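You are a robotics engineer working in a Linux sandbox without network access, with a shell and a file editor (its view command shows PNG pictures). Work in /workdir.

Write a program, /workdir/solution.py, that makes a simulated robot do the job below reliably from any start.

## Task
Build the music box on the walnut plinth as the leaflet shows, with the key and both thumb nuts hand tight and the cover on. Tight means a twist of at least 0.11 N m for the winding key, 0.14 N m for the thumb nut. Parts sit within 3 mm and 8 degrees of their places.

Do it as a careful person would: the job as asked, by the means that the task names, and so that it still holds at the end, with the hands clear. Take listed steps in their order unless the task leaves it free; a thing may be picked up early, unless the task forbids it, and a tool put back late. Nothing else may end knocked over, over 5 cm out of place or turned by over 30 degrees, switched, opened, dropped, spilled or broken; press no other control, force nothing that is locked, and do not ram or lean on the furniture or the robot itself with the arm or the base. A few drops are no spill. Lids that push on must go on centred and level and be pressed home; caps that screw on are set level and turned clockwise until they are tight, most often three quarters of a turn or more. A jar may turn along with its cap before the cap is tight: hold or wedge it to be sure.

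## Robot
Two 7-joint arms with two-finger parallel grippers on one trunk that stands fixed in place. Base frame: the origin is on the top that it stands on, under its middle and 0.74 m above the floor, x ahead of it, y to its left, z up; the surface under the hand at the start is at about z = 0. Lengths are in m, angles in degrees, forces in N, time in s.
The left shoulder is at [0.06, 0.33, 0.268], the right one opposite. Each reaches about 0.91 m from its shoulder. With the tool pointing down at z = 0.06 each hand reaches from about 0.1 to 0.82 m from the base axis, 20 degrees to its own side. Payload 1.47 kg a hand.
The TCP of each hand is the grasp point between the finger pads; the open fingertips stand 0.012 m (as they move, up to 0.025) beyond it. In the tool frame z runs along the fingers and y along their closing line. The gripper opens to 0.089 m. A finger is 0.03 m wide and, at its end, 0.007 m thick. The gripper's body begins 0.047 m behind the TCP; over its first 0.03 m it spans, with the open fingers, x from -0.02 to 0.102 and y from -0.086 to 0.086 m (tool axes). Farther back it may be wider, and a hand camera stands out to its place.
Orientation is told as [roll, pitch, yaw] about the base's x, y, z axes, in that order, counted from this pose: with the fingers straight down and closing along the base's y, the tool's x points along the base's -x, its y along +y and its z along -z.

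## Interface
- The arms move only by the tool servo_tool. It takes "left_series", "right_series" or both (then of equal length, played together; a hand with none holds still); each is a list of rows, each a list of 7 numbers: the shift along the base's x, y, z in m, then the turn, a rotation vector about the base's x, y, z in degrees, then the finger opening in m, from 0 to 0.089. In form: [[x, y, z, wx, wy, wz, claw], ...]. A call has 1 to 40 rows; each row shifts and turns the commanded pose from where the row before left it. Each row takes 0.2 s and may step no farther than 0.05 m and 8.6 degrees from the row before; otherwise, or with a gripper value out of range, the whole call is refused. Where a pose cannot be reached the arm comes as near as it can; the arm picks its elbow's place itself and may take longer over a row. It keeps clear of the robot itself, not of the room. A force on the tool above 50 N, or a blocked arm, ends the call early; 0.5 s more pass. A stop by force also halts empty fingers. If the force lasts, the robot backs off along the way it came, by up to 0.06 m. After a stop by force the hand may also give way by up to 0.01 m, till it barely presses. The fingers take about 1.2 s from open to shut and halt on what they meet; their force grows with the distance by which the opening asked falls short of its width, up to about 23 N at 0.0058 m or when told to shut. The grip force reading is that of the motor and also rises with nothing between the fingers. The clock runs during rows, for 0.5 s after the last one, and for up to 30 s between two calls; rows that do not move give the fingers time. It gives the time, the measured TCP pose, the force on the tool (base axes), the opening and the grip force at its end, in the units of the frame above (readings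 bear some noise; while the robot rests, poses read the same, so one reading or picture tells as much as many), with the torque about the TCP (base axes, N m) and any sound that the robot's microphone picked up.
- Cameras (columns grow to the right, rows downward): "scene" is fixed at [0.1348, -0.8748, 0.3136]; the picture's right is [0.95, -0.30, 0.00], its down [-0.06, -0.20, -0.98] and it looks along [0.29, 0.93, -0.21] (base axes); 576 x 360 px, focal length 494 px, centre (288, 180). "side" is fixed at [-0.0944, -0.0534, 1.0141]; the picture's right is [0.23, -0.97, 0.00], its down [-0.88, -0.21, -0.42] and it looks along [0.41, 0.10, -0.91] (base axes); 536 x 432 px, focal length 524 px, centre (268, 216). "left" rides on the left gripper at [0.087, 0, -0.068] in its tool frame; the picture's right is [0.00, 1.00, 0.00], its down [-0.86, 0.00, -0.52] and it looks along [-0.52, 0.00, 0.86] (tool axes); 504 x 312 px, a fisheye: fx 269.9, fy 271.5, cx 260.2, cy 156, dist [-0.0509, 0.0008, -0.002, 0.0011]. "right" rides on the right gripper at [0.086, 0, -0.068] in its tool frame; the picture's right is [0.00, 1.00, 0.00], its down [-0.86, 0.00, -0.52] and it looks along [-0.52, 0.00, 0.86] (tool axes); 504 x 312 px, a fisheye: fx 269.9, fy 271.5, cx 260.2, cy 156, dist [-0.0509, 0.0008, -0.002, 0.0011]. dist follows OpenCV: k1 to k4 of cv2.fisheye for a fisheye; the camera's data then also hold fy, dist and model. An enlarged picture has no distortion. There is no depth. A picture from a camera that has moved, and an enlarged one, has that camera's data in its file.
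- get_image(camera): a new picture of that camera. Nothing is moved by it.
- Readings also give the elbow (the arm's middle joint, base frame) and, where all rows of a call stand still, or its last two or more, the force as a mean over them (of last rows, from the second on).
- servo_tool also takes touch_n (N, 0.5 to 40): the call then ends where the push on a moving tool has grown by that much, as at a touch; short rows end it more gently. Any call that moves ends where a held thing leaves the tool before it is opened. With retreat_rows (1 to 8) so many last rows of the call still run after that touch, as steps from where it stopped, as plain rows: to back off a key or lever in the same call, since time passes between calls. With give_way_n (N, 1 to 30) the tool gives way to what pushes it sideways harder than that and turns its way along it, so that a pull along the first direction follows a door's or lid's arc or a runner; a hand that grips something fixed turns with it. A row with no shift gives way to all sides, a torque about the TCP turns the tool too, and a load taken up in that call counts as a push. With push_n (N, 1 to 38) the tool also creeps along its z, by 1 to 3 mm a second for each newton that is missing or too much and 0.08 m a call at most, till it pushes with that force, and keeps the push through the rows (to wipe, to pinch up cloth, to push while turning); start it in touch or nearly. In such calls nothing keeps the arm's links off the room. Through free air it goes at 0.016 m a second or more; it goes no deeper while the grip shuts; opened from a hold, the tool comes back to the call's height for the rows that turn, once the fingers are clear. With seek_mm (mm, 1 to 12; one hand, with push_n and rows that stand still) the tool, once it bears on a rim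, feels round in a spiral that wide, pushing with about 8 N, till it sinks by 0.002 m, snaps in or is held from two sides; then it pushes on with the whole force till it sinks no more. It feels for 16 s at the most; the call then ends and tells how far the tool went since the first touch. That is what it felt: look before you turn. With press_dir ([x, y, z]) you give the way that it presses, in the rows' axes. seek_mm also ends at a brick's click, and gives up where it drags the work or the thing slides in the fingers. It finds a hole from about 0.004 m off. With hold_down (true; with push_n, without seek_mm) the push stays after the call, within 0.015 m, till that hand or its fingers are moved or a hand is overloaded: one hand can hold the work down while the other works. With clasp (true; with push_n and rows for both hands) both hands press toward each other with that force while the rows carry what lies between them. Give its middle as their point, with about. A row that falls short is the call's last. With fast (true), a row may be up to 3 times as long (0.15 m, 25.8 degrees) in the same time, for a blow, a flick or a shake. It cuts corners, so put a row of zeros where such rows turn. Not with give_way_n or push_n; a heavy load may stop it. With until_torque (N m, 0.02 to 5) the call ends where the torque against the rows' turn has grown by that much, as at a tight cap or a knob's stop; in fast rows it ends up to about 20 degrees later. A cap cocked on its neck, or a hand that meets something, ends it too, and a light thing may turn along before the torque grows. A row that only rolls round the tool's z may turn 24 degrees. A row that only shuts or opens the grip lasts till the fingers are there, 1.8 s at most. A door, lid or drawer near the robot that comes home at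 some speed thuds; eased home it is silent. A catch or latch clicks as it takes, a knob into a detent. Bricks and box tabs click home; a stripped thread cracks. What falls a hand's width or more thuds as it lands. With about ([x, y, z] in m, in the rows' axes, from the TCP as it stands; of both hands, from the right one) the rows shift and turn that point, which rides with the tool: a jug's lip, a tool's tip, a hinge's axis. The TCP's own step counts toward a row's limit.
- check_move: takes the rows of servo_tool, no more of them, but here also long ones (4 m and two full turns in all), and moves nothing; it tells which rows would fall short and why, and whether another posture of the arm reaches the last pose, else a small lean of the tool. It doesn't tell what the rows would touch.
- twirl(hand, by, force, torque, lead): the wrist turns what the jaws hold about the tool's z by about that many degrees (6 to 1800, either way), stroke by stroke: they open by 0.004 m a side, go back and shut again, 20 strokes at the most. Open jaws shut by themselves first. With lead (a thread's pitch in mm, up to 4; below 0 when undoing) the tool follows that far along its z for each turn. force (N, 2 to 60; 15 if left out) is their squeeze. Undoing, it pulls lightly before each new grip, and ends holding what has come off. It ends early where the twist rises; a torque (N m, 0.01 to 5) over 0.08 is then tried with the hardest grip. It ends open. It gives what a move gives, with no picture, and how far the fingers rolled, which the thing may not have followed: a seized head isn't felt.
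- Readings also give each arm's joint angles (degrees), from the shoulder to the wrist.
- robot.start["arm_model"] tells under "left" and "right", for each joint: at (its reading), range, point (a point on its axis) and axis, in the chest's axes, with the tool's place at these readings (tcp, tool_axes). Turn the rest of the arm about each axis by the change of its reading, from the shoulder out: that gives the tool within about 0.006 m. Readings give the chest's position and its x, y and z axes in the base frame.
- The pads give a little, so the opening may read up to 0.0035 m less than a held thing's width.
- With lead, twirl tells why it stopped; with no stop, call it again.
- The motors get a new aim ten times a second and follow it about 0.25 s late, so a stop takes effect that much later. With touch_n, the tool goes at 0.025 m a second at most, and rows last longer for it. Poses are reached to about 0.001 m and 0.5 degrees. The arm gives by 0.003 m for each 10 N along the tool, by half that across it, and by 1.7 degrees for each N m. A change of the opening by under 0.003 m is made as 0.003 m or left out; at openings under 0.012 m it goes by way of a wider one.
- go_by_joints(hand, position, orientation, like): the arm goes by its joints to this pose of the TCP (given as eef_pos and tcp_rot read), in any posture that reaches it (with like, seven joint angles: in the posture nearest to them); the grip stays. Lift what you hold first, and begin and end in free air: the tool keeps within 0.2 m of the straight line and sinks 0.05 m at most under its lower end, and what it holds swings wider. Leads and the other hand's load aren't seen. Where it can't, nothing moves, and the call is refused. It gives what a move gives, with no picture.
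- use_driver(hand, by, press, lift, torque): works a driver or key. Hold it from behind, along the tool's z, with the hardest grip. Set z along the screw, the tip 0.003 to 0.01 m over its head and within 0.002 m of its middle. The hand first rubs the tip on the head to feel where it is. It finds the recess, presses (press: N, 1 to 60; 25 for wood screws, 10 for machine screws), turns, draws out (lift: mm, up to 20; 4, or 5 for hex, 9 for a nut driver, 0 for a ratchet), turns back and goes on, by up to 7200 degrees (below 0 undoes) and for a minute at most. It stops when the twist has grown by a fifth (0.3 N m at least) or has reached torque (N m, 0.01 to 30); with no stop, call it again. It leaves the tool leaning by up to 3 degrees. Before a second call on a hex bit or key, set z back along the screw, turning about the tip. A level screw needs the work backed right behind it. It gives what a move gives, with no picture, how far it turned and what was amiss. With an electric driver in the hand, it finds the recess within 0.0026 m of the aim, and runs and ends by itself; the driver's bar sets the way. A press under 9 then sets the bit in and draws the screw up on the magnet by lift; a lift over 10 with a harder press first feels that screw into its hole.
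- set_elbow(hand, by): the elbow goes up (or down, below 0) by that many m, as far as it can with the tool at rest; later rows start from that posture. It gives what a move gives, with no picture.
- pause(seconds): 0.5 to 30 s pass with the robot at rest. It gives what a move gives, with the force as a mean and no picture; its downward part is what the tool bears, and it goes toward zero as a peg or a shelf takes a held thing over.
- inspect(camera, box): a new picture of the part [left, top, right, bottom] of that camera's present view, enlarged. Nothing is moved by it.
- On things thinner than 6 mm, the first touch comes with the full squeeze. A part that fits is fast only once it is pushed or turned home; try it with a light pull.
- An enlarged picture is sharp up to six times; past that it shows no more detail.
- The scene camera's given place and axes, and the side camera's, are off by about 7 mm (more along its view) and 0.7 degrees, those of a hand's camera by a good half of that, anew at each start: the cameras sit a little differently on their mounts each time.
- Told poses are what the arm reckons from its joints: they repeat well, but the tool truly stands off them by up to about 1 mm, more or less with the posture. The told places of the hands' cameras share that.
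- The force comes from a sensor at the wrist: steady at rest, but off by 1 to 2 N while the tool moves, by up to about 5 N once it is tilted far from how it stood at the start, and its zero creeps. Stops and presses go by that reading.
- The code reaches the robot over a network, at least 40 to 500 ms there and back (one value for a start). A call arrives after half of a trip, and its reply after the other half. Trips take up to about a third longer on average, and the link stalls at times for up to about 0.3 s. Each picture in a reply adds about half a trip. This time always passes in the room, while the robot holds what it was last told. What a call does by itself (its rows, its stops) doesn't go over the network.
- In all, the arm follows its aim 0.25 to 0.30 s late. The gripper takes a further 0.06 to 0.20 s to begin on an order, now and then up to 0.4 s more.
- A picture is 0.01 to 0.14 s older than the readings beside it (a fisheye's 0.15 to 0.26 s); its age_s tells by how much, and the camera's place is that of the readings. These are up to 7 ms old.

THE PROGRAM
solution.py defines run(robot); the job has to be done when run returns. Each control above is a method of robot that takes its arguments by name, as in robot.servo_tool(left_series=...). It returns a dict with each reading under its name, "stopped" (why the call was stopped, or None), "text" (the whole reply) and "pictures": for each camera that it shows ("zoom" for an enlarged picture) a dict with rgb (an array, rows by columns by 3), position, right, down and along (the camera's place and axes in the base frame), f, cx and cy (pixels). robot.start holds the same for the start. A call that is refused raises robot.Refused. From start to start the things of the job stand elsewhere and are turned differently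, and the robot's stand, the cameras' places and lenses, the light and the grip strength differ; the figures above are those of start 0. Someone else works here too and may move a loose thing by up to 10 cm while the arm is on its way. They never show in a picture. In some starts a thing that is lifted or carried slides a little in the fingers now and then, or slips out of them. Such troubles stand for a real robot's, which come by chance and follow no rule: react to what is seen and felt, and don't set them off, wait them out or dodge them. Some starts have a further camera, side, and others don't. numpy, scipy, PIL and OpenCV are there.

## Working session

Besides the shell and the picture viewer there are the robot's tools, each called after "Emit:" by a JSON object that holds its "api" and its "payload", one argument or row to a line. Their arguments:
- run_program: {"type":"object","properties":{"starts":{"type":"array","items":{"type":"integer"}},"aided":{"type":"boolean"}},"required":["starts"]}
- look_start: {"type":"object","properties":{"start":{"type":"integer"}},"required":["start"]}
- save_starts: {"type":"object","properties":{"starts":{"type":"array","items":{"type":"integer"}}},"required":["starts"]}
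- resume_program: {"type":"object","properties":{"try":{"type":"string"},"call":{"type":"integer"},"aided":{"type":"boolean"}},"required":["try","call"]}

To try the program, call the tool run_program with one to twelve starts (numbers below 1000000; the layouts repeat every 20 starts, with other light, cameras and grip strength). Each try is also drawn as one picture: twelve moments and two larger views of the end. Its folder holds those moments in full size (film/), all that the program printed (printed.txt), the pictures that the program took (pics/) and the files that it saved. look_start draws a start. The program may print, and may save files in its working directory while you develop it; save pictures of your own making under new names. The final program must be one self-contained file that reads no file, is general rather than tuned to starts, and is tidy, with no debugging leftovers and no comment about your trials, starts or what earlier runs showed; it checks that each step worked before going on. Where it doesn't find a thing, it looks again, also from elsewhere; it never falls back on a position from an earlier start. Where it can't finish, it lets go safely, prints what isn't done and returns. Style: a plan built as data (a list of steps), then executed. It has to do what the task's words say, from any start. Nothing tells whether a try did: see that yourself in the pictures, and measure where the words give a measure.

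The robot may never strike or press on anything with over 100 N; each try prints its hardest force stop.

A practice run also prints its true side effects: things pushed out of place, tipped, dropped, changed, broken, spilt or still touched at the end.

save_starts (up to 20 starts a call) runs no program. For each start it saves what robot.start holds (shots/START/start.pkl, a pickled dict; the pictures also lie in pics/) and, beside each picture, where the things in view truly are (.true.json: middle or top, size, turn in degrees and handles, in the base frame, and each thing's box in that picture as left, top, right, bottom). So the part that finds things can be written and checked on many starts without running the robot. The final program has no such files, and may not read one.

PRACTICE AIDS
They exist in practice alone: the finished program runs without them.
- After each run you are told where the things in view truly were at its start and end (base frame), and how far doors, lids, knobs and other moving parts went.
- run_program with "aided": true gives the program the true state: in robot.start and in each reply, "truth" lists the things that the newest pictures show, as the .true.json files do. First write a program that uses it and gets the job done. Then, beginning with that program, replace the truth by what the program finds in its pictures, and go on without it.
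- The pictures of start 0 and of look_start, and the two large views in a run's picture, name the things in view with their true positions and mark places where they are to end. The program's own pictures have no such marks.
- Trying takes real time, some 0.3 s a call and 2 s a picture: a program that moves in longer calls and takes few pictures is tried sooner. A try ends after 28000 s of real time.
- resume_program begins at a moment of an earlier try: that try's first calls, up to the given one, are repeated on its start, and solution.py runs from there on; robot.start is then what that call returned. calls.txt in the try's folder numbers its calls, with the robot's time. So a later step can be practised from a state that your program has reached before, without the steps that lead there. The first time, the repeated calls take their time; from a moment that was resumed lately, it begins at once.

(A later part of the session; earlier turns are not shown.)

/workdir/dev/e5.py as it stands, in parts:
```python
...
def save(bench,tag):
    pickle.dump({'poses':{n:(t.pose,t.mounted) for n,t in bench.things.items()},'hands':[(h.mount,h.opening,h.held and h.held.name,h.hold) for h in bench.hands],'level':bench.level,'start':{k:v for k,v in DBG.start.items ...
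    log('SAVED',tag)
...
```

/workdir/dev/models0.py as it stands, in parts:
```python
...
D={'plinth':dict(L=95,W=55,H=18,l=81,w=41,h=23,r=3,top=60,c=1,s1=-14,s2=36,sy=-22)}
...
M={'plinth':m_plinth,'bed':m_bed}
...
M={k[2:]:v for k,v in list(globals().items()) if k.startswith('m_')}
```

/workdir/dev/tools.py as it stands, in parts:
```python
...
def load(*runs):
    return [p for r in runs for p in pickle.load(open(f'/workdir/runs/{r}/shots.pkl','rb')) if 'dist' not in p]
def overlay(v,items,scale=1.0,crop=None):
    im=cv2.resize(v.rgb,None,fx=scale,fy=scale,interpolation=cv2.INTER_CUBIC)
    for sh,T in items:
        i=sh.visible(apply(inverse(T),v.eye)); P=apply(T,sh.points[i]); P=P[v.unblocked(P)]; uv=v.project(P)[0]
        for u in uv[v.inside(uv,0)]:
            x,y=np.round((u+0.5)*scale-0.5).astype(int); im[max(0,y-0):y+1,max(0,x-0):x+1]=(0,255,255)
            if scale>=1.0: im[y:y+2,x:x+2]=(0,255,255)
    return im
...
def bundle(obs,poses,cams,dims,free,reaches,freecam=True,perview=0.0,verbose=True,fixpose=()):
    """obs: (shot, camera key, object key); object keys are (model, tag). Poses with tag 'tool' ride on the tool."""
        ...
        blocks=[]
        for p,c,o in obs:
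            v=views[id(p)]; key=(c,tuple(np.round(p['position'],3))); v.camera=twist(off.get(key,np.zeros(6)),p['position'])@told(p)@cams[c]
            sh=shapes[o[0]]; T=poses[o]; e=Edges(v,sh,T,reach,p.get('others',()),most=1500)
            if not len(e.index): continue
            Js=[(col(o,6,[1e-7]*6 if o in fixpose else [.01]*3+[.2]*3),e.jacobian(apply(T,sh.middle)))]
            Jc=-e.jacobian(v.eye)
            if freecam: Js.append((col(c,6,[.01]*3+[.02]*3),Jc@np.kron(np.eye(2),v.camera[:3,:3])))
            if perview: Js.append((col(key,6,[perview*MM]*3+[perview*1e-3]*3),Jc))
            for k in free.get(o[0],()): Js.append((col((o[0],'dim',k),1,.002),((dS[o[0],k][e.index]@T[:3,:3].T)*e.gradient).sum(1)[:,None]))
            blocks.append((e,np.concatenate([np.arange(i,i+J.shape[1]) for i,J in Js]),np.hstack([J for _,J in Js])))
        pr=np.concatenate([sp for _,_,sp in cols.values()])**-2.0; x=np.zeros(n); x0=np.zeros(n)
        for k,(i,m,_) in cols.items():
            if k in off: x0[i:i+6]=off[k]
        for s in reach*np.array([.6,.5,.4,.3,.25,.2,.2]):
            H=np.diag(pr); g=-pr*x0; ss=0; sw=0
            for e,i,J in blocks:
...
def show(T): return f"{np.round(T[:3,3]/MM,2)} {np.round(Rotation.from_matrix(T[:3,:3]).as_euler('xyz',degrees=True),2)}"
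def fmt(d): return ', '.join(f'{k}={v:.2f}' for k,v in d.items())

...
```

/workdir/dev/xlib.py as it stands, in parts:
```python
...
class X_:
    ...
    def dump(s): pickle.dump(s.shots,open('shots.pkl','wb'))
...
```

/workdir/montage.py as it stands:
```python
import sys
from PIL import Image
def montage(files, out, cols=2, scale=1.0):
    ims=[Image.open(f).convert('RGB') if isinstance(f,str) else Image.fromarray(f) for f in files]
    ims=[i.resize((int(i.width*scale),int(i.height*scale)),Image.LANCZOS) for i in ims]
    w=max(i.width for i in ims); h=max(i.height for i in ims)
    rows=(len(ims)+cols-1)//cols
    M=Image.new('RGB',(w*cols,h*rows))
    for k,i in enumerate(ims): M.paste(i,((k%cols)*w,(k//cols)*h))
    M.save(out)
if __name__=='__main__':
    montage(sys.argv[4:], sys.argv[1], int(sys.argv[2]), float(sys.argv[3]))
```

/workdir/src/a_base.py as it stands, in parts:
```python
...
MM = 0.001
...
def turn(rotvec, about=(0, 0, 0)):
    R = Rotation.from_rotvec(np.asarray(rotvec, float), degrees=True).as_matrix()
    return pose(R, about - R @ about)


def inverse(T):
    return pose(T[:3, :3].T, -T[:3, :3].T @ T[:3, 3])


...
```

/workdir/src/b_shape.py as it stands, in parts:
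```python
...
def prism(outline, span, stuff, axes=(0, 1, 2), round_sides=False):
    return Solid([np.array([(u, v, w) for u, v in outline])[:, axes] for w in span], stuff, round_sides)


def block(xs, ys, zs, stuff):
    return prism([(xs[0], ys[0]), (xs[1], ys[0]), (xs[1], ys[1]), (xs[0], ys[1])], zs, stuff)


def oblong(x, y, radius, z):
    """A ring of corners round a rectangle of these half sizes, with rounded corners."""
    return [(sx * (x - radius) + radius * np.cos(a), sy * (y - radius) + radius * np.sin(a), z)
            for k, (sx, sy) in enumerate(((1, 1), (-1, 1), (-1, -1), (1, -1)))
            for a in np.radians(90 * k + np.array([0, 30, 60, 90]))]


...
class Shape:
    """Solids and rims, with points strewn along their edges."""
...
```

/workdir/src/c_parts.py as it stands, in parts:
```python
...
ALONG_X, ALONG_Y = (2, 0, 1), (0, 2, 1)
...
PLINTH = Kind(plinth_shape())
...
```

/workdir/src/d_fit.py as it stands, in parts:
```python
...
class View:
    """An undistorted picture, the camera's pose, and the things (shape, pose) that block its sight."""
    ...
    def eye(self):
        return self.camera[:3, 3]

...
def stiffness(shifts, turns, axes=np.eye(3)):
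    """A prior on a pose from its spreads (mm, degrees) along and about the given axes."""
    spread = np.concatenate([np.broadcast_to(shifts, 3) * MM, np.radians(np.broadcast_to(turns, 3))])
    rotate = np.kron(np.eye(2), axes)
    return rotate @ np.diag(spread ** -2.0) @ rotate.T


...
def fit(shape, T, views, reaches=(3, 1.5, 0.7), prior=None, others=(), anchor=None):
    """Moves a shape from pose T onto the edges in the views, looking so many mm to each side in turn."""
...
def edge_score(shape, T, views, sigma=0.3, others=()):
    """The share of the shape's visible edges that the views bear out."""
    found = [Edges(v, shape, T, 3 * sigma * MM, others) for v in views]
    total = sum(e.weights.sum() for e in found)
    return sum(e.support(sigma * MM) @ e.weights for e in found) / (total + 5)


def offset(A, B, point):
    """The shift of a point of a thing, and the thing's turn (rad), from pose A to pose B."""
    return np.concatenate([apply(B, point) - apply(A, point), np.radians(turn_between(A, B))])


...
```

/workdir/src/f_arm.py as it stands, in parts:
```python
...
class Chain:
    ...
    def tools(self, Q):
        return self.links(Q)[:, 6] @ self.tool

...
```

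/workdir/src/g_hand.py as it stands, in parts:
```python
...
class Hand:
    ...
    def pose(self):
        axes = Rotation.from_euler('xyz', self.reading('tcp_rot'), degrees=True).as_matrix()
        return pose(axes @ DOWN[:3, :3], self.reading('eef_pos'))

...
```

View /workdir/pics/t.png

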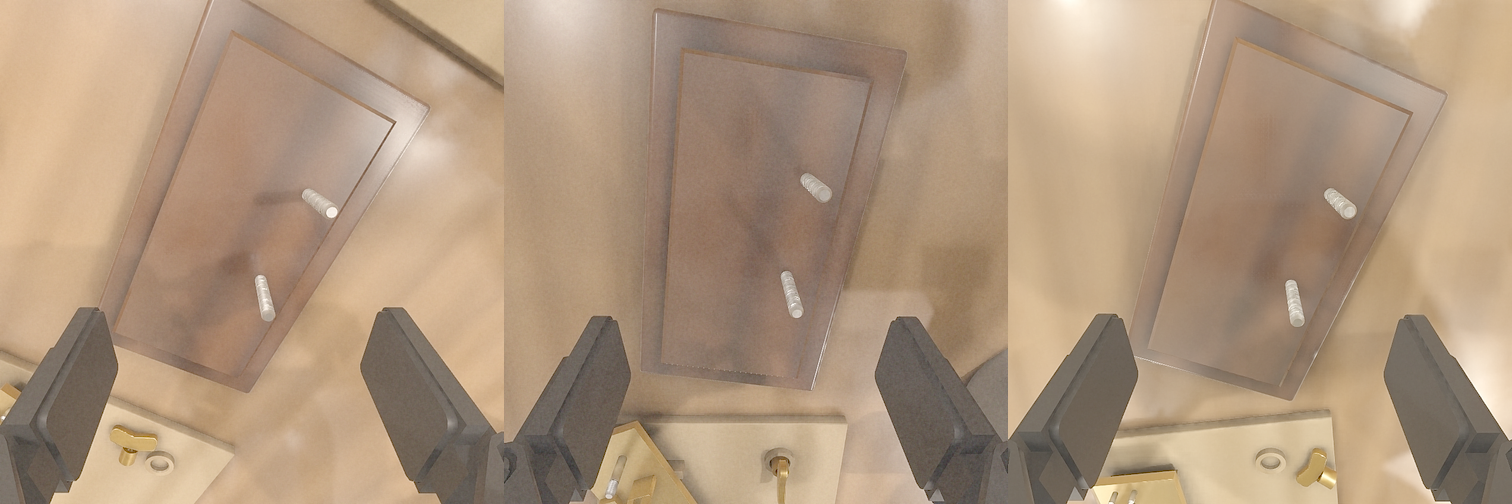

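```bash
cd /workdir && cat > dev/c3.py <<'E'
import pickle,cv2,numpy as np,sys,glob
from PIL import Image
out=[]
for s in (21,25):
    d=pickle.load(open(glob.glob(f'/workdir/runs/*_start{s}/survey.pkl')[-1],'rb'))
    v=[v for v in d['views'] if v['tag']=='cal'][4]
    im=cv2.imdecode(v['png'],1); im=(255*np.clip(im/120.,0,1)**0.7).astype(np.uint8)
    out.append(np.hstack([cv2.resize(im[290:,a:a+170],None,fx=3,fy=3,interpolation=cv2.INTER_CUBIC) for a in (0,334)]))
Image.fromarray(np.vstack(out)).save('/workdir/pics/t.png')
E
python3 dev/c3.py; cat dev/models0.py | head -30
```

```text
def m_plinth(d):
    return Shape([block((-d['L'],d['L']),(-d['W'],d['W']),(0,d['H']),'walnut'),
      block((-d['l'],d['l']),(-d['w'],d['w']),(d['H'],d['h']),'walnut')]+
      [lathe([(d['r'],d['h']),(d['r'],d['top']-d['c']),(d['r']-d['c'],d['top'])],'steel',(d[k],d['sy'])) for k in('s1','s2')],spacing=2)
D={'plinth':dict(L=95,W=55,H=18,l=81,w=41,h=23,r=3,top=60,c=1,s1=-14,s2=36,sy=-22)}
def fork(x0,x1,y,z0,z1,z2,z3,a,b,c,stuff):
    return [block((x0,x1),(y-a,y+a),(z0,z1),stuff)]+[prism([(y+s*b,z1),(y+s*a,z1),(y+s*a,z3),(y+s*c,z3),(y+s*b,z2)],(x0,x1),stuff,axes=(2,0,1)) for s in(1,-1)]
def m_bed(d):
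    t=d['t']
    S=[block((-d['L'],d['L']),(-d['W'],d['W']),(0,t),'plate'),block((d['l0'],d['l1']),(d['ly0'],d['ly1']),(t,d['lz']),'plate'),
      lathe([(d['ar'],t),(d['ar'],d['top']-d['ac']),(d['ar']-d['ac'],d['top'])],'steel',(d['ax'],d['ay']))]
    S+=[lathe([(d['pr'],t),(d['pr'],d['pz']-d['pc']),(d['pr']-d['pc'],d['pz'])],'steel',(d['px'],d[k])) for k in('py0','py1')]
    for k in('f0','f1'): S+=fork(d[k]-d['ft'],d[k]+d['ft'],d['fy'],t,d['z1'],d['z2'],d['z3'],d['fa'],d['fb'],d['fc'],'plate')
    return Shape(S,[hole(d['hr'],d['lz'],(d[k],d['hy'])) for k in('h0','h1')],spacing=1.5)
D['bed']=dict(L=75,W=29,t=4,l0=-22,l1=44,ly0=-28,ly1=-17,lz=9,ar=3,top=30,ac=1.2,ax=-53,ay=6,pr=2,pz=12,pc=1,px=66,py0=-3,py1=12,f0=-30,f1=52,ft=1.5,fy=8,z1=16,z2=22,z3=26,fa=7.5,fb=2.5,fc=5,hr=3.3,h0=-14,h1=36,hy=-22)
M={'plinth':m_plinth,'bed':m_bed}
D['bed']=dict(L=75,W=29,t=6,l0=-24,l1=46,ly0=-28,ly1=-14,lz=10.8,ar=3,top=30,ac=1,ax=-54,ay=8,pr=2,pz=14,pc=1,px=66,py0=1,py1=15,f0=-30,f1=52,ft=2,fy=12,z1=19,z2=25,z3=29,fa=8,fb=3,fc=5.6,hr=3.4,h0=-14,h1=36,hy=-21)
def oblong0(x,y,r,z):
    a=np.radians([0,30,60,90])
    return [(sx*(x-r)+r*np.cos(b+k*np.pi/2),sy*(y-r)+r*np.sin(b+k*np.pi/2),z) for k,(sx,sy) in enumerate(((1,1),(-1,1),(-1,-1),(1,-1))) for b in a]
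def pillow0(x,y,zs,r,stuff,**kw):
    a=np.radians([5,35,62,90]); ins=r*(1-np.sin(a)); up=r*(1-np.cos(a))
    return Solid([oblong(x-i,y-i,r-i,zs[0]+u) for i,u in zip(ins,up)]+[oblong(x-i,y-i,r-i,zs[1]-u) for i,u in zip(ins[::-1],up[::-1])],stuff,True,**kw)
def rect(x,y,z): return [(x,y,z),(-x,y,z),(-x,-y,z),(x,-y,z)]
def m_plinth(d):
    return Shape([pillow(d['L'],d['W'],(d['Z'],d['H']),d['R'],'walnut'),
      Solid([rect(d['l'],d['w'],d['H']),rect(d['l'],d['w'],d['h']-d['cz']),rect(d['l']-d['cx'],d['w']-d['cx'],d['h'])],'walnut')]+
      [lathe([(d['r'],d['h']),(d['r'],d['top']-d['c']),(d['r']-d['c'],d['top'])],'steel',(d[k],d['sy'])) for k in('s1','s2')],spacing=2)
D['plinth']=dict(L=95,W=55,Z=3,H=18,R=2.5,l=81,w=41,h=24,cx=2,cz=2,r=3,top=60,c=1,s1=-14,s2=36,sy=-21)
def m_barrel(d):
```

View /workdir/pics/t.png

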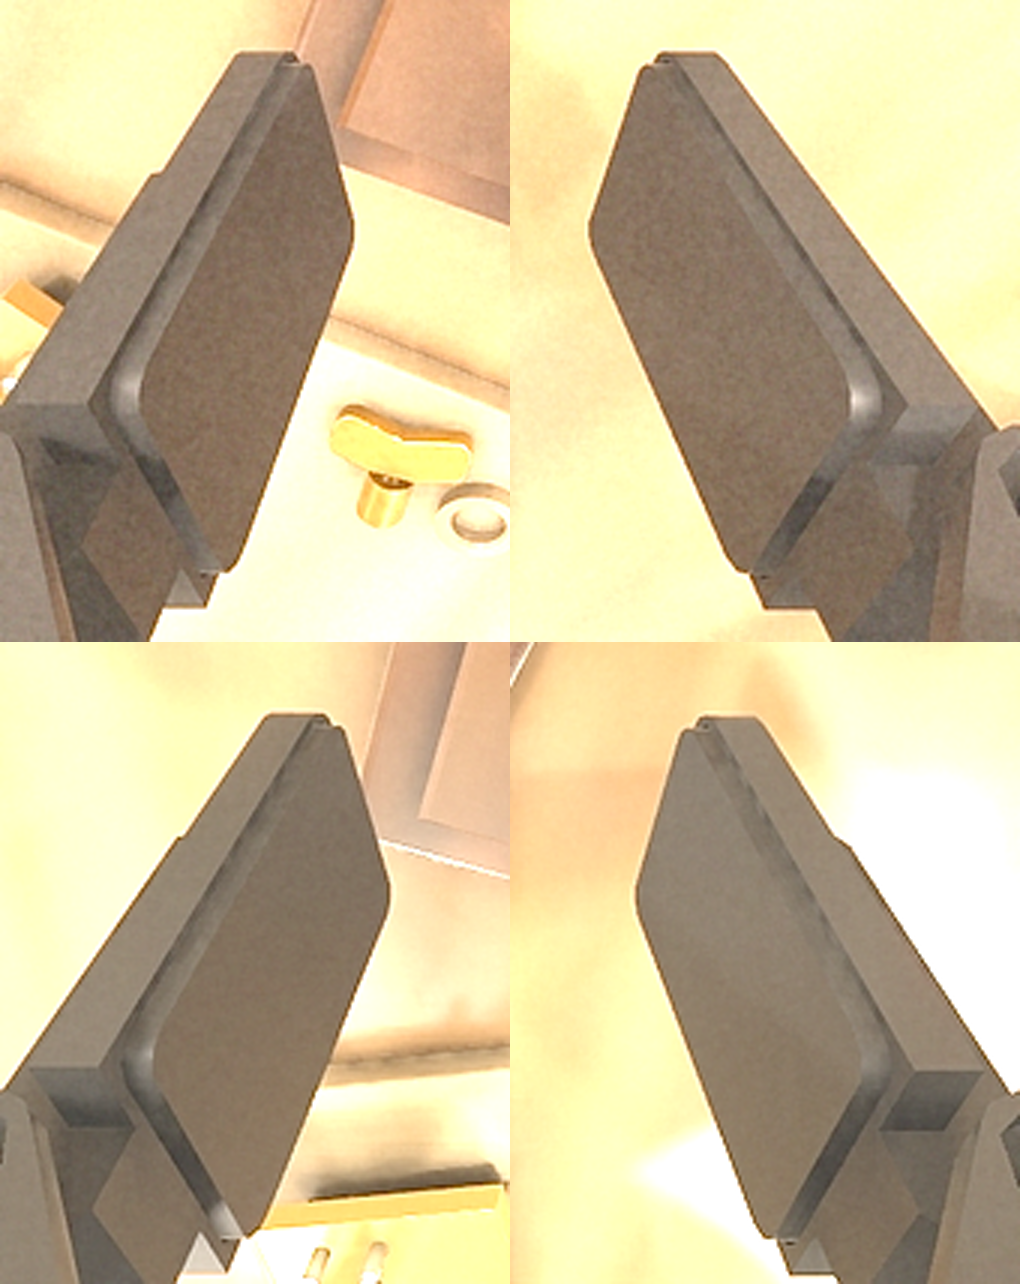

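```bash
cd /workdir && cat > dev/sv.py <<'E'
exec(open('/workdir/dev/tools.py').read())
from PIL import Image
def survey(s):
    d=pickle.load(open(sorted(glob.glob(f'/workdir/runs/*_start{s}/survey.pkl'))[-1],'rb'))
    for v in d['views']:
        T=v['told']; v.update(rgb=cv2.imdecode(v['png'],1),position=T[:3,3],right=T[:3,0],down=T[:3,1],along=T[:3,2])
    return d
STARTS=sorted({int(f.split('start')[1].split('/')[0]) for f in glob.glob('/workdir/runs/*/survey.pkl')})
def in_tool(v):
    T=inverse(v['tool'])@v['told']; return dict(v,position=T[:3,3],right=T[:3,0],down=T[:3,1],along=T[:3,2])
def plate(w,z0,z1,r,ys):
    return prism([(x,z+(z0+z1)/2) for x,z,_ in oblong(w,(z1-z0)/2,r,0)],ys,'robot',ALONG_Y,True)
def m_finger(d):
    S=[]
    for s in(1,-1):
        p=d['pad']
        S+=[plate(d['w'],d['z0'],d['z1'],d['r'],(s*p,s*(p+d['t1']))),plate(d['w2'],d['z2'],d['z3'],d['r2'],(s*(p+d['t1']),s*(p+d['t2'])))]
    sh=Shape(S,spacing=0.5); sh.crease[:]=False; return sh
M['finger']=m_finger
D['finger']=dict(pad=44.4,w=14,z0=-26,z1=11,r=3,t1=2,w2=15,z2=-28,z3=12,r2=2,t2=7)
E
cat > dev/c4.py <<'E'
exec(open('/workdir/dev/sv.py').read())
out=[]
for s in (21,25,23):
    d=survey(s); v=[v for v in d['views'] if v['tag']=='cal'][4]
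    V=View(in_tool(v),d['mounts'][v['hand']]); sh=m_finger(D['finger'])
    print(show(V.told), show(d['mounts'][v['hand']]))
    V.rgb=(255*np.clip(V.rgb/160.,0,1)**0.7).astype(np.uint8)
    im=overlay(V,[(sh,np.eye(4))],3)[870:]
    out.append(im)
Image.fromarray(np.vstack(out)).save('/workdir/pics/t.png')
E
python3 dev/c4.py
```

```text
[ 86.83   0.44 -68.7 ] [-31.2    0.09  90.1 ] [-4.53  1.8   6.98] [ 0.13 -0.01 -0.97]
[ 86.63  -0.38 -68.65] [-31.11   0.02  90.04] [0.75 1.59 3.22] [ 0.09  0.18 -0.31]
[ 86.7    0.28 -68.15] [-31.15  -0.03  89.96] [-4.02 -1.    0.18] [-0.13  0.34 -0.15]
```

View /workdir/pics/t.png

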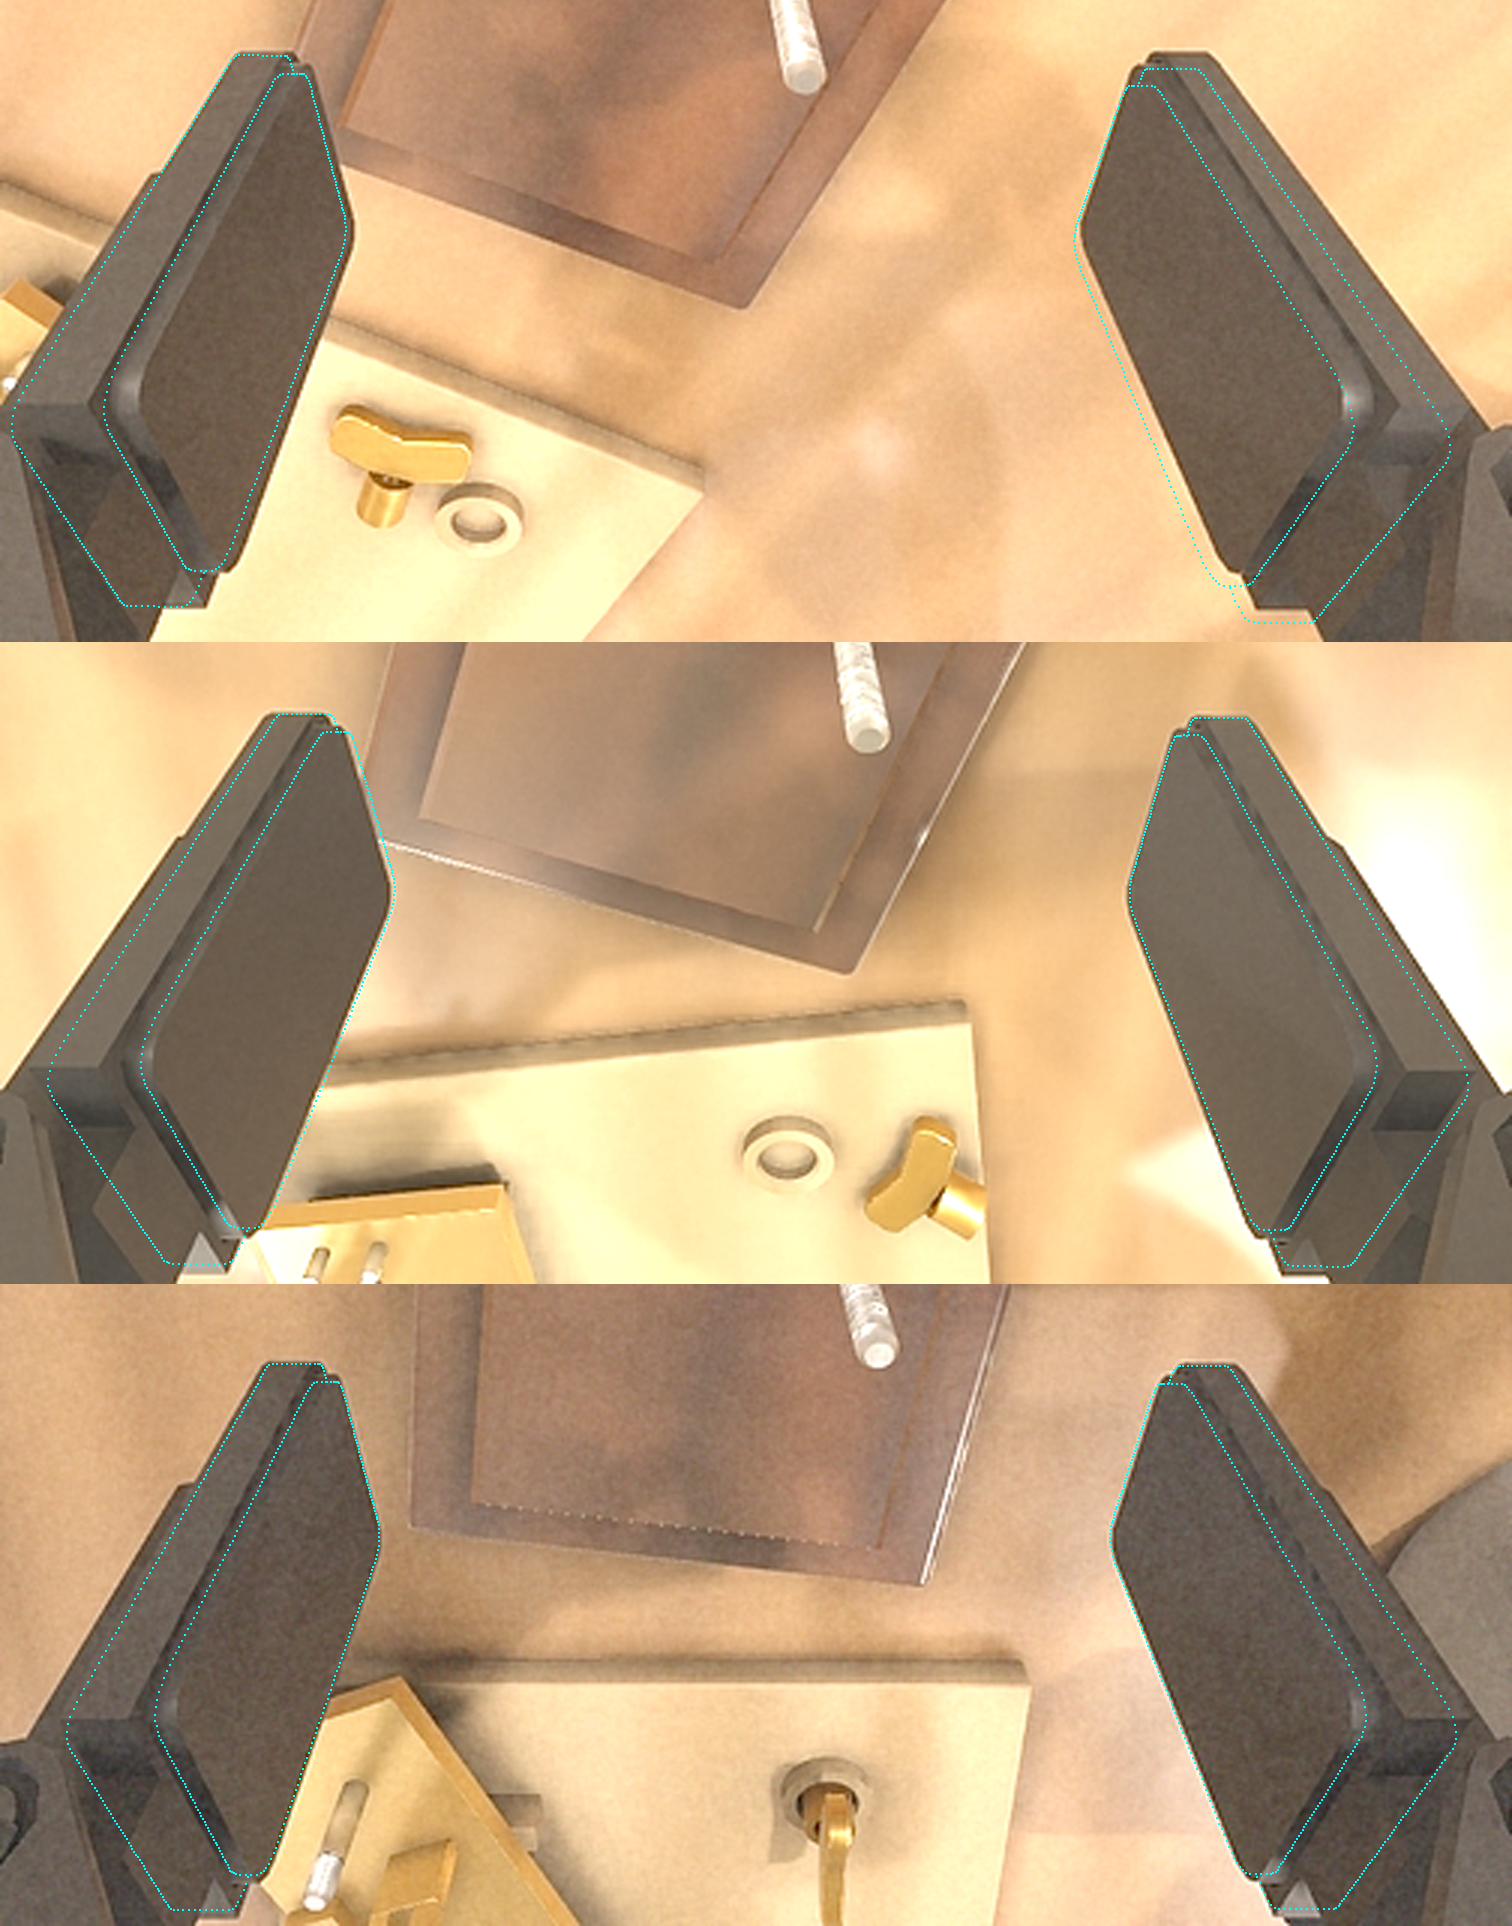

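```bash
cd /workdir && cat > dev/c5.py <<'E'
exec(open('/workdir/dev/sv.py').read())
for s in (21,25):
    d=survey(s)
    for v in d['views']:
        T=inverse(v['tool'])@v['told']; print(s,v['hand'],v['tag'],np.round(T[:3,3]/MM,2),v['position'],v['width'])
E
python3 dev/c5.py; cat runs/012_start15/pics/003_zoom.json
```

```text
21 left first [ 86.92  -0.34 -68.24] [ 0.263 -0.     0.36 ] 0.0887
21 left cal [ 86.4   -0.11 -68.18] [ 0.132 -0.018  0.218] 0.0887
21 left cal [ 86.94   0.31 -68.39] [ 0.353 -0.064  0.297] 0.0887
21 left cal [ 86.6   -0.03 -68.45] [0.397 0.103 0.263] 0.0887
21 left cal [ 86.47   0.16 -68.35] [0.367 0.052 0.166] 0.0887
21 left cal [ 86.83   0.44 -68.7 ] [ 0.355 -0.065  0.176] 0.0887
21 left cal [ 86.49  -0.08 -68.12] [ 0.225 -0.017  0.147] 0.0887
21 left survey [ 86.91  -0.11 -68.49] [0.392 0.081 0.36 ] 0.0887
21 left survey [ 87.02  -0.   -68.35] [0.164 0.103 0.36 ] 0.0887
21 left survey [ 86.95  -0.21 -68.51] [0.196 0.306 0.361] 0.0887
21 left survey [ 87.11  -0.15 -68.35] [0.396 0.307 0.361] 0.0887
21 left wall [ 87.06  -0.15 -68.26] [0.396 0.307 0.36 ] 0.0887
21 right cal [ 86.03  -0.11 -68.32] [ 0.326 -0.211  0.218] 0.0887
21 right cal [ 86.85  -0.1  -67.99] [0.372 0.009 0.296] 0.0887
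21 right cal [ 86.8    0.5  -68.05] [0.206 0.053 0.262] 0.0887
21 right cal [ 86.73   0.46 -68.05] [0.257 0.023 0.164] 0.0887
21 right cal [ 87.05  -0.18 -68.4 ] [0.376 0.011 0.176] 0.0887
21 right cal [ 85.94  -0.1  -67.68] [ 0.327 -0.119  0.148] 0.0887
21 right survey [ 86.45  -0.37 -67.95] [ 0.174 -0.146  0.36 ] 0.0887
21 right survey [ 86.41   0.14 -68.12] [ 0.397 -0.157  0.36 ] 0.0887
21 right survey [ 86.61   0.13 -68.29] [ 0.393 -0.384  0.36 ] 0.0887
21 right survey [ 86.63   0.25 -68.31] [ 0.193 -0.383  0.36 ] 0.0887
25 left first [ 86.77  -0.46 -68.49] [ 0.263 -0.001  0.361] 0.0888
25 left cal [ 86.15   0.05 -68.25] [ 0.134 -0.016  0.219] 0.0888
25 left cal [ 86.81   0.02 -68.33] [ 0.302 -0.165  0.297] 0.0888
25 left cal [ 86.5   -0.1  -68.15] [ 0.423 -0.043  0.263] 0.0888
25 left cal [ 86.66   0.22 -68.75] [ 0.372 -0.073  0.166] 0.0888
25 left cal [ 86.63  -0.38 -68.65] [ 0.303 -0.169  0.177] 0.0888
25 left cal [ 86.26   0.03 -68.52] [ 0.214 -0.063  0.149] 0.0888
25 left survey [ 86.43  -0.52 -68.36] [0.392 0.079 0.36 ] 0.0888
25 left survey [ 86.69  -0.03 -68.19] [0.164 0.103 0.361] 0.0888
25 left survey [ 86.47   0.09 -68.86] [0.196 0.306 0.36 ] 0.0888
25 left survey [ 86.86   0.06 -68.56] [0.396 0.307 0.36 ] 0.0888
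25 left wall [ 86.86   0.06 -68.56] [0.396 0.307 0.36 ] 0.0888
25 right cal [ 86.43   0.38 -68.17] [ 0.302 -0.308  0.219] 0.0888
25 right cal [ 86.29  -0.32 -68.52] [ 0.346 -0.088  0.297] 0.0888
25 right cal [ 86.65   0.33 -68.25] [ 0.181 -0.043  0.263] 0.0888
25 right cal [ 86.84  -0.18 -68.3 ] [ 0.261 -0.043  0.163] 0.0888
25 right cal [ 86.25  -0.02 -68.16] [ 0.358 -0.113  0.175] 0.0888
25 right cal [ 86.71   0.16 -68.16] [ 0.25  -0.201  0.147] 0.0888
25 right survey [ 86.98   0.38 -68.14] [ 0.174 -0.146  0.36 ] 0.0888
25 right survey [ 87.09   0.41 -67.81] [ 0.394 -0.156  0.36 ] 0.0888
25 right survey [ 87.01   0.13 -67.92] [ 0.393 -0.383  0.36 ] 0.0888
25 right survey [ 86.59   0.06 -67.98] [ 0.194 -0.384  0.36 ] 0.0888
{"position": [0.1453, -0.1084, 0.204], "right": [-0.4975, 0.8675, -0.0007], "down": [0.6014, 0.3455, 0.7204], "along": [0.6253, 0.358, -0.6935], "f": 394.9, "cx": 252.1, "cy": 251.1, "age_s": 0.207}
```

```bash
cd /workdir && cat > dev/c5.py <<'E'
exec(open('/workdir/dev/sv.py').read())
for s in (21,):
    d=survey(s)
    for v in d['views'][8:14]:
        T=inverse(v['tool'])@v['told']; print(s,v['hand'],v['tag'],show(T),v['f'],v['cx'],v['cy'])
E
python3 dev/c5.py; cat runs/012_start15/pics/06[259]_zoom.json
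```

```text
21 left survey [ 87.02  -0.   -68.35] [-31.04   0.02  90.1 ] 444.3 244.2 254.4
21 left survey [ 86.95  -0.21 -68.51] [-31.08  -0.01  90.1 ] 444.7 242.0 253.8
21 left survey [ 87.11  -0.15 -68.35] [-31.09   0.01  90.07] 444.4 242.1 255.6
21 left wall [ 87.06  -0.15 -68.26] [-31.09   0.01  90.07] 374.3 79.1 340.0
21 right cal [ 86.03  -0.11 -68.32] [-31.13   0.06  90.03] 567.2 250.0 250.4
21 right cal [ 86.85  -0.1  -67.99] [-31.17  -0.05  90.06] 566.8 252.1 250.0
{"position": [0.3003, 0.0644, 0.1629], "right": [0.9999, -0.0012, 0.0172], "down": [-0.0098, -0.8579, 0.5137], "along": [0.014, -0.5138, -0.8579], "f": 176.8, "cx": 244.0, "cy": 251.8, "age_s": 0.203}{"position": [0.3002, 0.0644, 0.1629], "right": [0.9999, -0.0012, 0.0172], "down": [-0.0098, -0.858, 0.5137], "along": [0.014, -0.5138, -0.8579], "f": 308.3, "cx": 252.7, "cy": 251.8, "age_s": 0.203}{"position": [0.2992, 0.0641, 0.1549], "right": [1.0, 0.0074, 0.0079], "down": [0.0023, -0.8586, 0.5127], "along": [0.0107, -0.5126, -0.8585], "f": 176.9, "cx": 245.3, "cy": 251.8, "age_s": 0.212}
```

```bash
cd /workdir && sed -i "s/            if perview: Js.append/            if perview and not p.get('rigid'): Js.append/" dev/tools.py && cat >> dev/sv.py <<'E'
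CAMERA = pose(turn(Y * -31.1)[:3, :3] @ np.array([[0, -1, 0], [1, 0, 0], [0, 0, 1]]), (0.0865, 0, -0.068))
def at(v,T,**k): return dict(v,position=T[:3,3],right=T[:3,0],down=T[:3,1],along=T[:3,2],**k)
def by_tool(v): return at(v,pose(v['told'][:3,:3],(v['tool']@CAMERA)[:3,3]))
M['plinth']=lambda d: PLINTH.shape
E
cat > dev/c6.py <<'E'
exec(open('/workdir/dev/sv.py').read())
S={s:survey(s) for s in STARTS}
cams={}; fobs=[]; poses={('finger',):np.eye(4)}
for s,d in S.items():
    for h in('left','right'):
        cams[s,h]=d['mounts'][h]
        for v in d['views']:
            if v['hand']==h and v['tag']=='cal' and v['f']<400: fobs.append((at(v,CAMERA,rigid=True),(s,h),('finger',)))
dims={'finger':dict(D['finger']),'plinth':{}}
bundle(fobs,poses,cams,dims,{},(3,2,1),fixpose=[('finger',)])
fr={'finger':['z0','z1','r','t1','w2','z2','z3','t2']}
bundle(fobs,poses,cams,dims,fr,(1,0.7,0.5),fixpose=[('finger',)]); print(fmt(dims['finger']))
for mode in(lambda v:v,by_tool):
    bundle.off={}; P=dict(poses); C=dict(cams); dd={k:dict(v) for k,v in dims.items()}; obs=list(fobs)
    for s,d in S.items():
        for h in('left','right'):
            vs=[mode(v) for v in d['views'] if v['hand']==h and v['tag']=='cal']
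            P['plinth',s,h]=fit(PLINTH.shape,d['plinth'],[View(v,cams[s,h]) for v in vs],(5,3,2,1),stiffness(10,(.1,.1,5)))
            obs+=[(v,(s,h),('plinth',s,h)) for v in vs]
    fr={'finger':['w','z0','z1','r','t1','w2','z2','z3','t2','pad']}
    bundle(obs,P,C,dd,fr,(1.5,1,0.7,0.5),perview=0.3,fixpose=[('finger',)]); print(fmt(dd['finger']))
    O=np.array(list(bundle.off.values())); print('off rms',O[:,:3].std(0)/MM,np.degrees(O[:,3:].std(0)))
    for k in C: print(k,show(C[k]),'|',show(P[('plinth',)+k]))
pickle.dump((C,P,dd),open('dev/cal.pkl','wb'))
E
time python3 dev/c6.py
```

```text
reach 0.003 rms 0.425 inl 0.65
reach 0.002 rms 0.359 inl 0.57
reach 0.001 rms 0.220 inl 0.38
reach 0.001 rms 0.166 inl 0.54
reach 0.0007 rms 0.114 inl 0.53
reach 0.0005 rms 0.094 inl 0.54
pad=44.40, w=14.00, z0=-25.63, z1=10.41, r=1.94, t1=3.64, w2=16.58, z2=-28.21, z3=10.41, r2=2.00, t2=6.93
reach 0.0015 rms 0.201 inl 0.61
reach 0.001 rms 0.180 inl 0.62
reach 0.0007 rms 0.174 inl 0.61
reach 0.0005 rms 0.174 inl 0.61
pad=45.02, w=15.69, z0=-26.00, z1=12.22, r=3.05, t1=1.74, w2=16.56, z2=-27.63, z3=10.80, r2=2.00, t2=6.03
off rms [0.2   0.183 0.217] [0.003 0.003 0.004]
(21, 'left') [-4.24  2.74  6.  ] [ 0.2  -0.12  0.05] | [326.55 -16.94  -0.43] [ -0.15   0.12 -84.97]
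(21, 'right') [-2.63 -0.15  0.48] [-0.07  0.   -0.09] | [326.81 -17.53  -0.86] [ -0.04  -0.03 -84.82]
(23, 'left') [-4.03 -1.14  0.38] [-0.15  0.34 -0.17] | [ 200.61 -119.21   -0.09] [ -0.01   0.06 -97.82]
(23, 'right') [-0.65 -1.74 -4.3 ] [ 0.15 -0.18  0.13] | [ 200.91 -119.25   -0.61] [ -0.16   0.02 -97.75]
(25, 'left') [0.86 1.68 3.15] [ 0.11  0.13 -0.22] | [ 302.25 -113.51    0.37] [   0.06   -0.12 -109.82]
(25, 'right') [ 2.86 -1.16  5.45] [ 0.23 -0.13  0.01] | [ 301.85 -112.74   -0.67] [  -0.11   -0.03 -109.79]
(26, 'left') [-1.46 -6.88  3.47] [-0.12  0.28 -0.19] | [ 270.3  -109.65   -0.14] [  0.04   0.   -86.75]
(26, 'right') [-1.62  0.4  -3.63] [-0.67  0.01  0.04] | [ 271.   -109.65    0.25] [  0.04   0.12 -86.99]
(27, 'left') [-0.42 -2.05 -2.71] [ 0.14  0.38 -0.14] | [299.97 -69.84   0.36] [  0.03  -0.02 -90.04]
(27, 'right') [-1.48 -6.82  3.6 ] [ 0.19 -0.24 -0.08] | [299.69 -70.61  -0.73] [  0.02  -0.11 -89.89]
(28, 'left') [-2.13 -1.16 -3.02] [0.26 0.29 0.41] | [307.5  -16.96   0.27] [ -0.04  -0.02 -87.85]
(28, 'right') [2.92 0.44 8.11] [-0.1  -0.34  0.07] | [306.99 -16.56  -0.49] [ -0.09  -0.03 -87.75]
(29, 'left') [0.15 4.29 0.36] [-0.35 -0.01  0.02] | [280.78 -51.86   0.31] [   0.09   -0.07 -111.97]
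(29, 'right') [-0.43  0.07  3.29] [ 0.32 -0.04 -0.26] | [281.43 -50.97  -0.41] [   0.01    0.04 -111.95]
reach 0.0015 rms 0.200 inl 0.61
reach 0.001 rms 0.179 inl 0.62
reach 0.0007 rms 0.174 inl 0.61
reach 0.0005 rms 0.174 inl 0.61
pad=45.04, w=15.70, z0=-26.09, z1=12.15, r=3.06, t1=1.74, w2=16.57, z2=-27.73, z3=10.72, r2=2.00, t2=6.04
off rms [0.201 0.154 0.199] [0.003 0.003 0.004]
(21, 'left') [-4.25  2.79  5.87] [ 0.21 -0.11  0.06] | [326.59 -16.76  -0.74] [ -0.15   0.12 -84.98]
(21, 'right') [-2.69 -0.13  0.37] [-0.07  0.03 -0.1 ] | [326.68 -18.    -0.9 ] [ -0.03  -0.03 -84.81]
(23, 'left') [-4.   -1.14  0.28] [-0.17  0.32 -0.16] | [ 200.76 -119.08   -0.33] [ -0.02   0.06 -97.83]
(23, 'right') [-0.62 -1.72 -4.43] [ 0.15 -0.19  0.14] | [ 200.69 -119.31   -0.66] [ -0.16   0.01 -97.76]
(25, 'left') [0.86 1.72 3.04] [ 0.11  0.13 -0.23] | [ 302.09 -113.44   -0.03] [   0.06   -0.12 -109.82]
(25, 'right') [ 2.8  -1.16  5.34] [ 0.21 -0.1  -0.01] | [ 302.12 -112.84   -0.78] [  -0.1    -0.02 -109.77]
(26, 'left') [-1.44 -6.85  3.35] [-0.12  0.27 -0.19] | [ 270.25 -109.77   -0.56] [  0.03   0.   -86.76]
(26, 'right') [-1.67  0.44 -3.75] [-0.66  0.03  0.02] | [ 270.94 -109.46    0.28] [  0.03   0.12 -86.97]
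(27, 'left') [-0.43 -2.03 -2.81] [ 0.13  0.38 -0.14] | [299.82 -70.11  -0.18] [  0.03  -0.02 -90.03]
(27, 'right') [-1.42 -6.81  3.49] [ 0.18 -0.26 -0.07] | [299.61 -70.36  -0.81] [  0.01  -0.11 -89.91]
(28, 'left') [-2.16 -1.14 -3.12] [0.25 0.3  0.39] | [307.43 -16.73  -0.18] [ -0.02  -0.02 -87.83]
(28, 'right') [2.95 0.44 8.01] [-0.11 -0.36  0.07] | [307.12 -16.84  -0.48] [ -0.1   -0.02 -87.76]
(29, 'left') [0.13 4.33 0.24] [-0.34  0.01  0.02] | [280.99 -51.86   0.04] [   0.08   -0.08 -111.97]
(29, 'right') [-0.48  0.07  3.19] [ 0.3  -0.02 -0.26] | [281.19 -51.07  -0.39] [   0.02    0.05 -111.93]
real	0m16.706s
user	0m27.350s
sys	0m0.883s
```

```bash
cd /workdir && cat >> dev/sv.py <<'E'
def m_finger(d):
    S=[]
    for s in(1,-1):
        p=d['pad']
        S+=[plate(d['w'],d['z0'],d['z1'],d['r'],(s*p,s*(p+d['t1']))),plate(d['w2'],d['z2'],d['z3'],d['r2'],(s*(p+d['t1']),s*(p+d['t2']))),
            block((-d['w3'],d['w3']),(s*(p+d['t2']),s*(p+d['t3'])),(d['z2'],d['z4']),'robot')]
    sh=Shape(S,spacing=0.5); sh.crease[:]=False; return sh
M['finger']=m_finger
D['finger']=dict(pad=44.4,w=14.3,z0=-26,z1=11.3,r=3,t1=2,w2=15,z2=-28,z3=12,r2=1,t2=7.2,w3=7,t3=14,z4=-1)
E
cat > dev/c7.py <<'E'
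exec(open('/workdir/dev/sv.py').read())
S={s:survey(s) for s in STARTS}
C,P,_=pickle.load(open('dev/cal.pkl','rb')); dd={'finger':dict(D['finger']),'plinth':{}}
fobs=[];obs=[]
for s,d in S.items():
    for h in('left','right'):
        for v in d['views']:
            if v['hand']==h and v['tag']=='cal':
                obs.append((by_tool(v),(s,h),('plinth',s,h)))
                if v['f']<400: fobs.append((at(v,CAMERA,rigid=True),(s,h),('finger',)))
fr={'finger':['w','z0','z1','r','t1','z2','z3','t2','t3','z4','r2']}
bundle(fobs,P,C,dd,fr,(1.5,1,0.7),freecam=False,fixpose=[('finger',)]); print(fmt(dd['finger']))
V=bundle(obs+fobs,P,C,dd,fr,(1,0.7,0.5,0.5),perview=0.3,fixpose=[('finger',)]); print(fmt(dd['finger']))
sh=m_finger(dd['finger']); E=[]
for v,k,_ in fobs:
    w=View(v,np.eye(4)); T=fit(sh,np.eye(4),[w],(10,7,5,3,2,1,0.7,0.5),stiffness(6,0.6))
    m=inverse(CAMERA)@inverse(T)@CAMERA
    e=CAMERA@m@inverse(C[k])@inverse(CAMERA); o=offset(np.eye(4),e,(0,0,.02)); E.append(o)
    print(k,o[:3]/MM,np.degrees(o[3:]),'%.2f'%edge_score(sh,T,[w]))
E=np.array(E); print(E.std(0)*[1e3,1e3,1e3,57,57,57])
out=[]
for v,k,_ in fobs[::15]:
    w=View(v,C[k]); w.rgb=(255*np.clip(w.rgb/160.,0,1)**0.7).astype(np.uint8); out.append(overlay(w,[(sh,np.eye(4))],3)[870:])
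Image.fromarray(np.vstack(out)).save('/workdir/pics/t.png')
pickle.dump((C,P,dd),open('dev/cal2.pkl','wb'))
E
time python3 dev/c7.py
```

```text
reach 0.0015 rms 0.150 inl 0.59
reach 0.001 rms 0.128 inl 0.56
reach 0.0007 rms 0.083 inl 0.55
pad=44.40, w=14.29, z0=-25.34, z1=11.00, r=1.67, t1=3.29, w2=15.00, z2=-28.36, z3=12.38, r2=1.94, t2=7.82, w3=7.00, t3=14.77, z4=-2.16
reach 0.001 rms 0.177 inl 0.61
reach 0.0007 rms 0.171 inl 0.61
reach 0.0005 rms 0.171 inl 0.61
reach 0.0005 rms 0.171 inl 0.61
pad=44.40, w=14.41, z0=-25.56, z1=10.92, r=2.00, t1=3.13, w2=15.00, z2=-28.58, z3=12.33, r2=2.20, t2=7.73, w3=7.00, t3=14.68, z4=-1.93
(21, 'left') [-0.097 -0.047  0.027] [-0.072 -0.101 -0.159] 0.68
(21, 'left') [-0.07   0.004  0.018] [-0.069 -0.068 -0.121] 0.67
(21, 'left') [-0.057 -0.061 -0.008] [-0.069 -0.061 -0.149] 0.66
(21, 'right') [ 0.082  0.003 -0.   ] [-0.027  0.165 -0.045] 0.60
(21, 'right') [ 0.079 -0.024 -0.01 ] [-0.022  0.125 -0.018] 0.58
(21, 'right') [ 0.101 -0.005  0.008] [0.028 0.158 0.034] 0.64
(23, 'left') [ 0.041  0.021 -0.01 ] [0.015 0.13  0.066] 0.58
(23, 'left') [0.033 0.014 0.015] [0.04  0.125 0.059] 0.61
(23, 'left') [ 0.058  0.009 -0.002] [0.04  0.115 0.056] 0.60
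(23, 'right') [-0.073 -0.015  0.006] [-0.049 -0.108 -0.093] 0.61
(23, 'right') [-0.054 -0.023  0.019] [-0.072 -0.112 -0.076] 0.61
(23, 'right') [-0.062  0.009 -0.017] [-0.085 -0.125 -0.102] 0.60
(25, 'left') [-0.014 -0.    -0.011] [ 0.051 -0.023  0.083] 0.65
(25, 'left') [-0.013  0.006  0.019] [ 0.085 -0.044  0.115] 0.67
(25, 'left') [-0.047  0.048 -0.008] [ 0.032 -0.057  0.093] 0.66
(25, 'right') [-0.087 -0.006  0.005] [ 0.044 -0.133  0.017] 0.67
(25, 'right') [-0.075 -0.007  0.014] [ 0.068 -0.153  0.029] 0.70
(25, 'right') [-0.046 -0.013  0.004] [ 0.032 -0.107  0.002] 0.68
(26, 'left') [0.019 0.006 0.002] [0.051 0.086 0.071] 0.69
(26, 'left') [ 0.045  0.039 -0.051] [0.064 0.125 0.086] 0.76
(26, 'left') [ 0.084 -0.013 -0.001] [0.023 0.135 0.038] 0.66
(26, 'right') [ 0.295 -0.033 -0.005] [-0.036  0.499 -0.052] 0.54
(26, 'right') [0.161 0.025 0.003] [-0.006  0.434  0.031] 0.61
(26, 'right') [0.215 0.033 0.014] [-0.034  0.477  0.018] 0.59
(27, 'left') [-0.007 -0.014 -0.018] [ 0.101 -0.025  0.087] 0.62
(27, 'left') [-0.041  0.006  0.02 ] [ 0.094 -0.037  0.124] 0.63
(27, 'left') [-0.012  0.054 -0.005] [ 0.128 -0.046  0.189] 0.58
(27, 'right') [-0.001 -0.012 -0.007] [-0.112 -0.069 -0.111] 0.67
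(27, 'right') [-0.046  0.007 -0.006] [-0.044 -0.081 -0.083] 0.70
(27, 'right') [-0.057 -0.006  0.013] [-0.054 -0.063 -0.058] 0.73
(28, 'left') [-0.077 -0.03   0.005] [ 0.081 -0.16  -0.016] 0.55
(28, 'left') [-0.118 -0.012  0.005] [ 0.073 -0.122 -0.04 ] 0.56
(28, 'left') [-0.039 -0.02   0.003] [ 0.071 -0.13   0.042] 0.53
(28, 'right') [ 0.086 -0.025 -0.003] [ 0.006  0.199 -0.051] 0.71
(28, 'right') [ 0.128 -0.032 -0.008] [-0.067  0.217 -0.123] 0.71
(28, 'right') [ 0.091 -0.004  0.005] [-0.023  0.191 -0.074] 0.73
(29, 'left') [0.039 0.008 0.029] [ 0.027  0.155 -0.006] 0.65
(29, 'left') [ 0.081 -0.022  0.   ] [0.04  0.183 0.031] 0.65
(29, 'left') [ 0.095 -0.    -0.025] [0.04  0.222 0.012] 0.61
(29, 'right') [-0.048 -0.001 -0.028] [ 0.023 -0.127  0.036] 0.61
(29, 'right') [-0.087  0.013 -0.002] [ 0.037 -0.093  0.057] 0.66
(29, 'right') [-0.027  0.018  0.031] [-0.018 -0.042  0.027] 0.66
[0.088 0.023 0.016 0.057 0.168 0.079]
real	0m11.840s
user	0m14.774s
sys	0m0.914s
```

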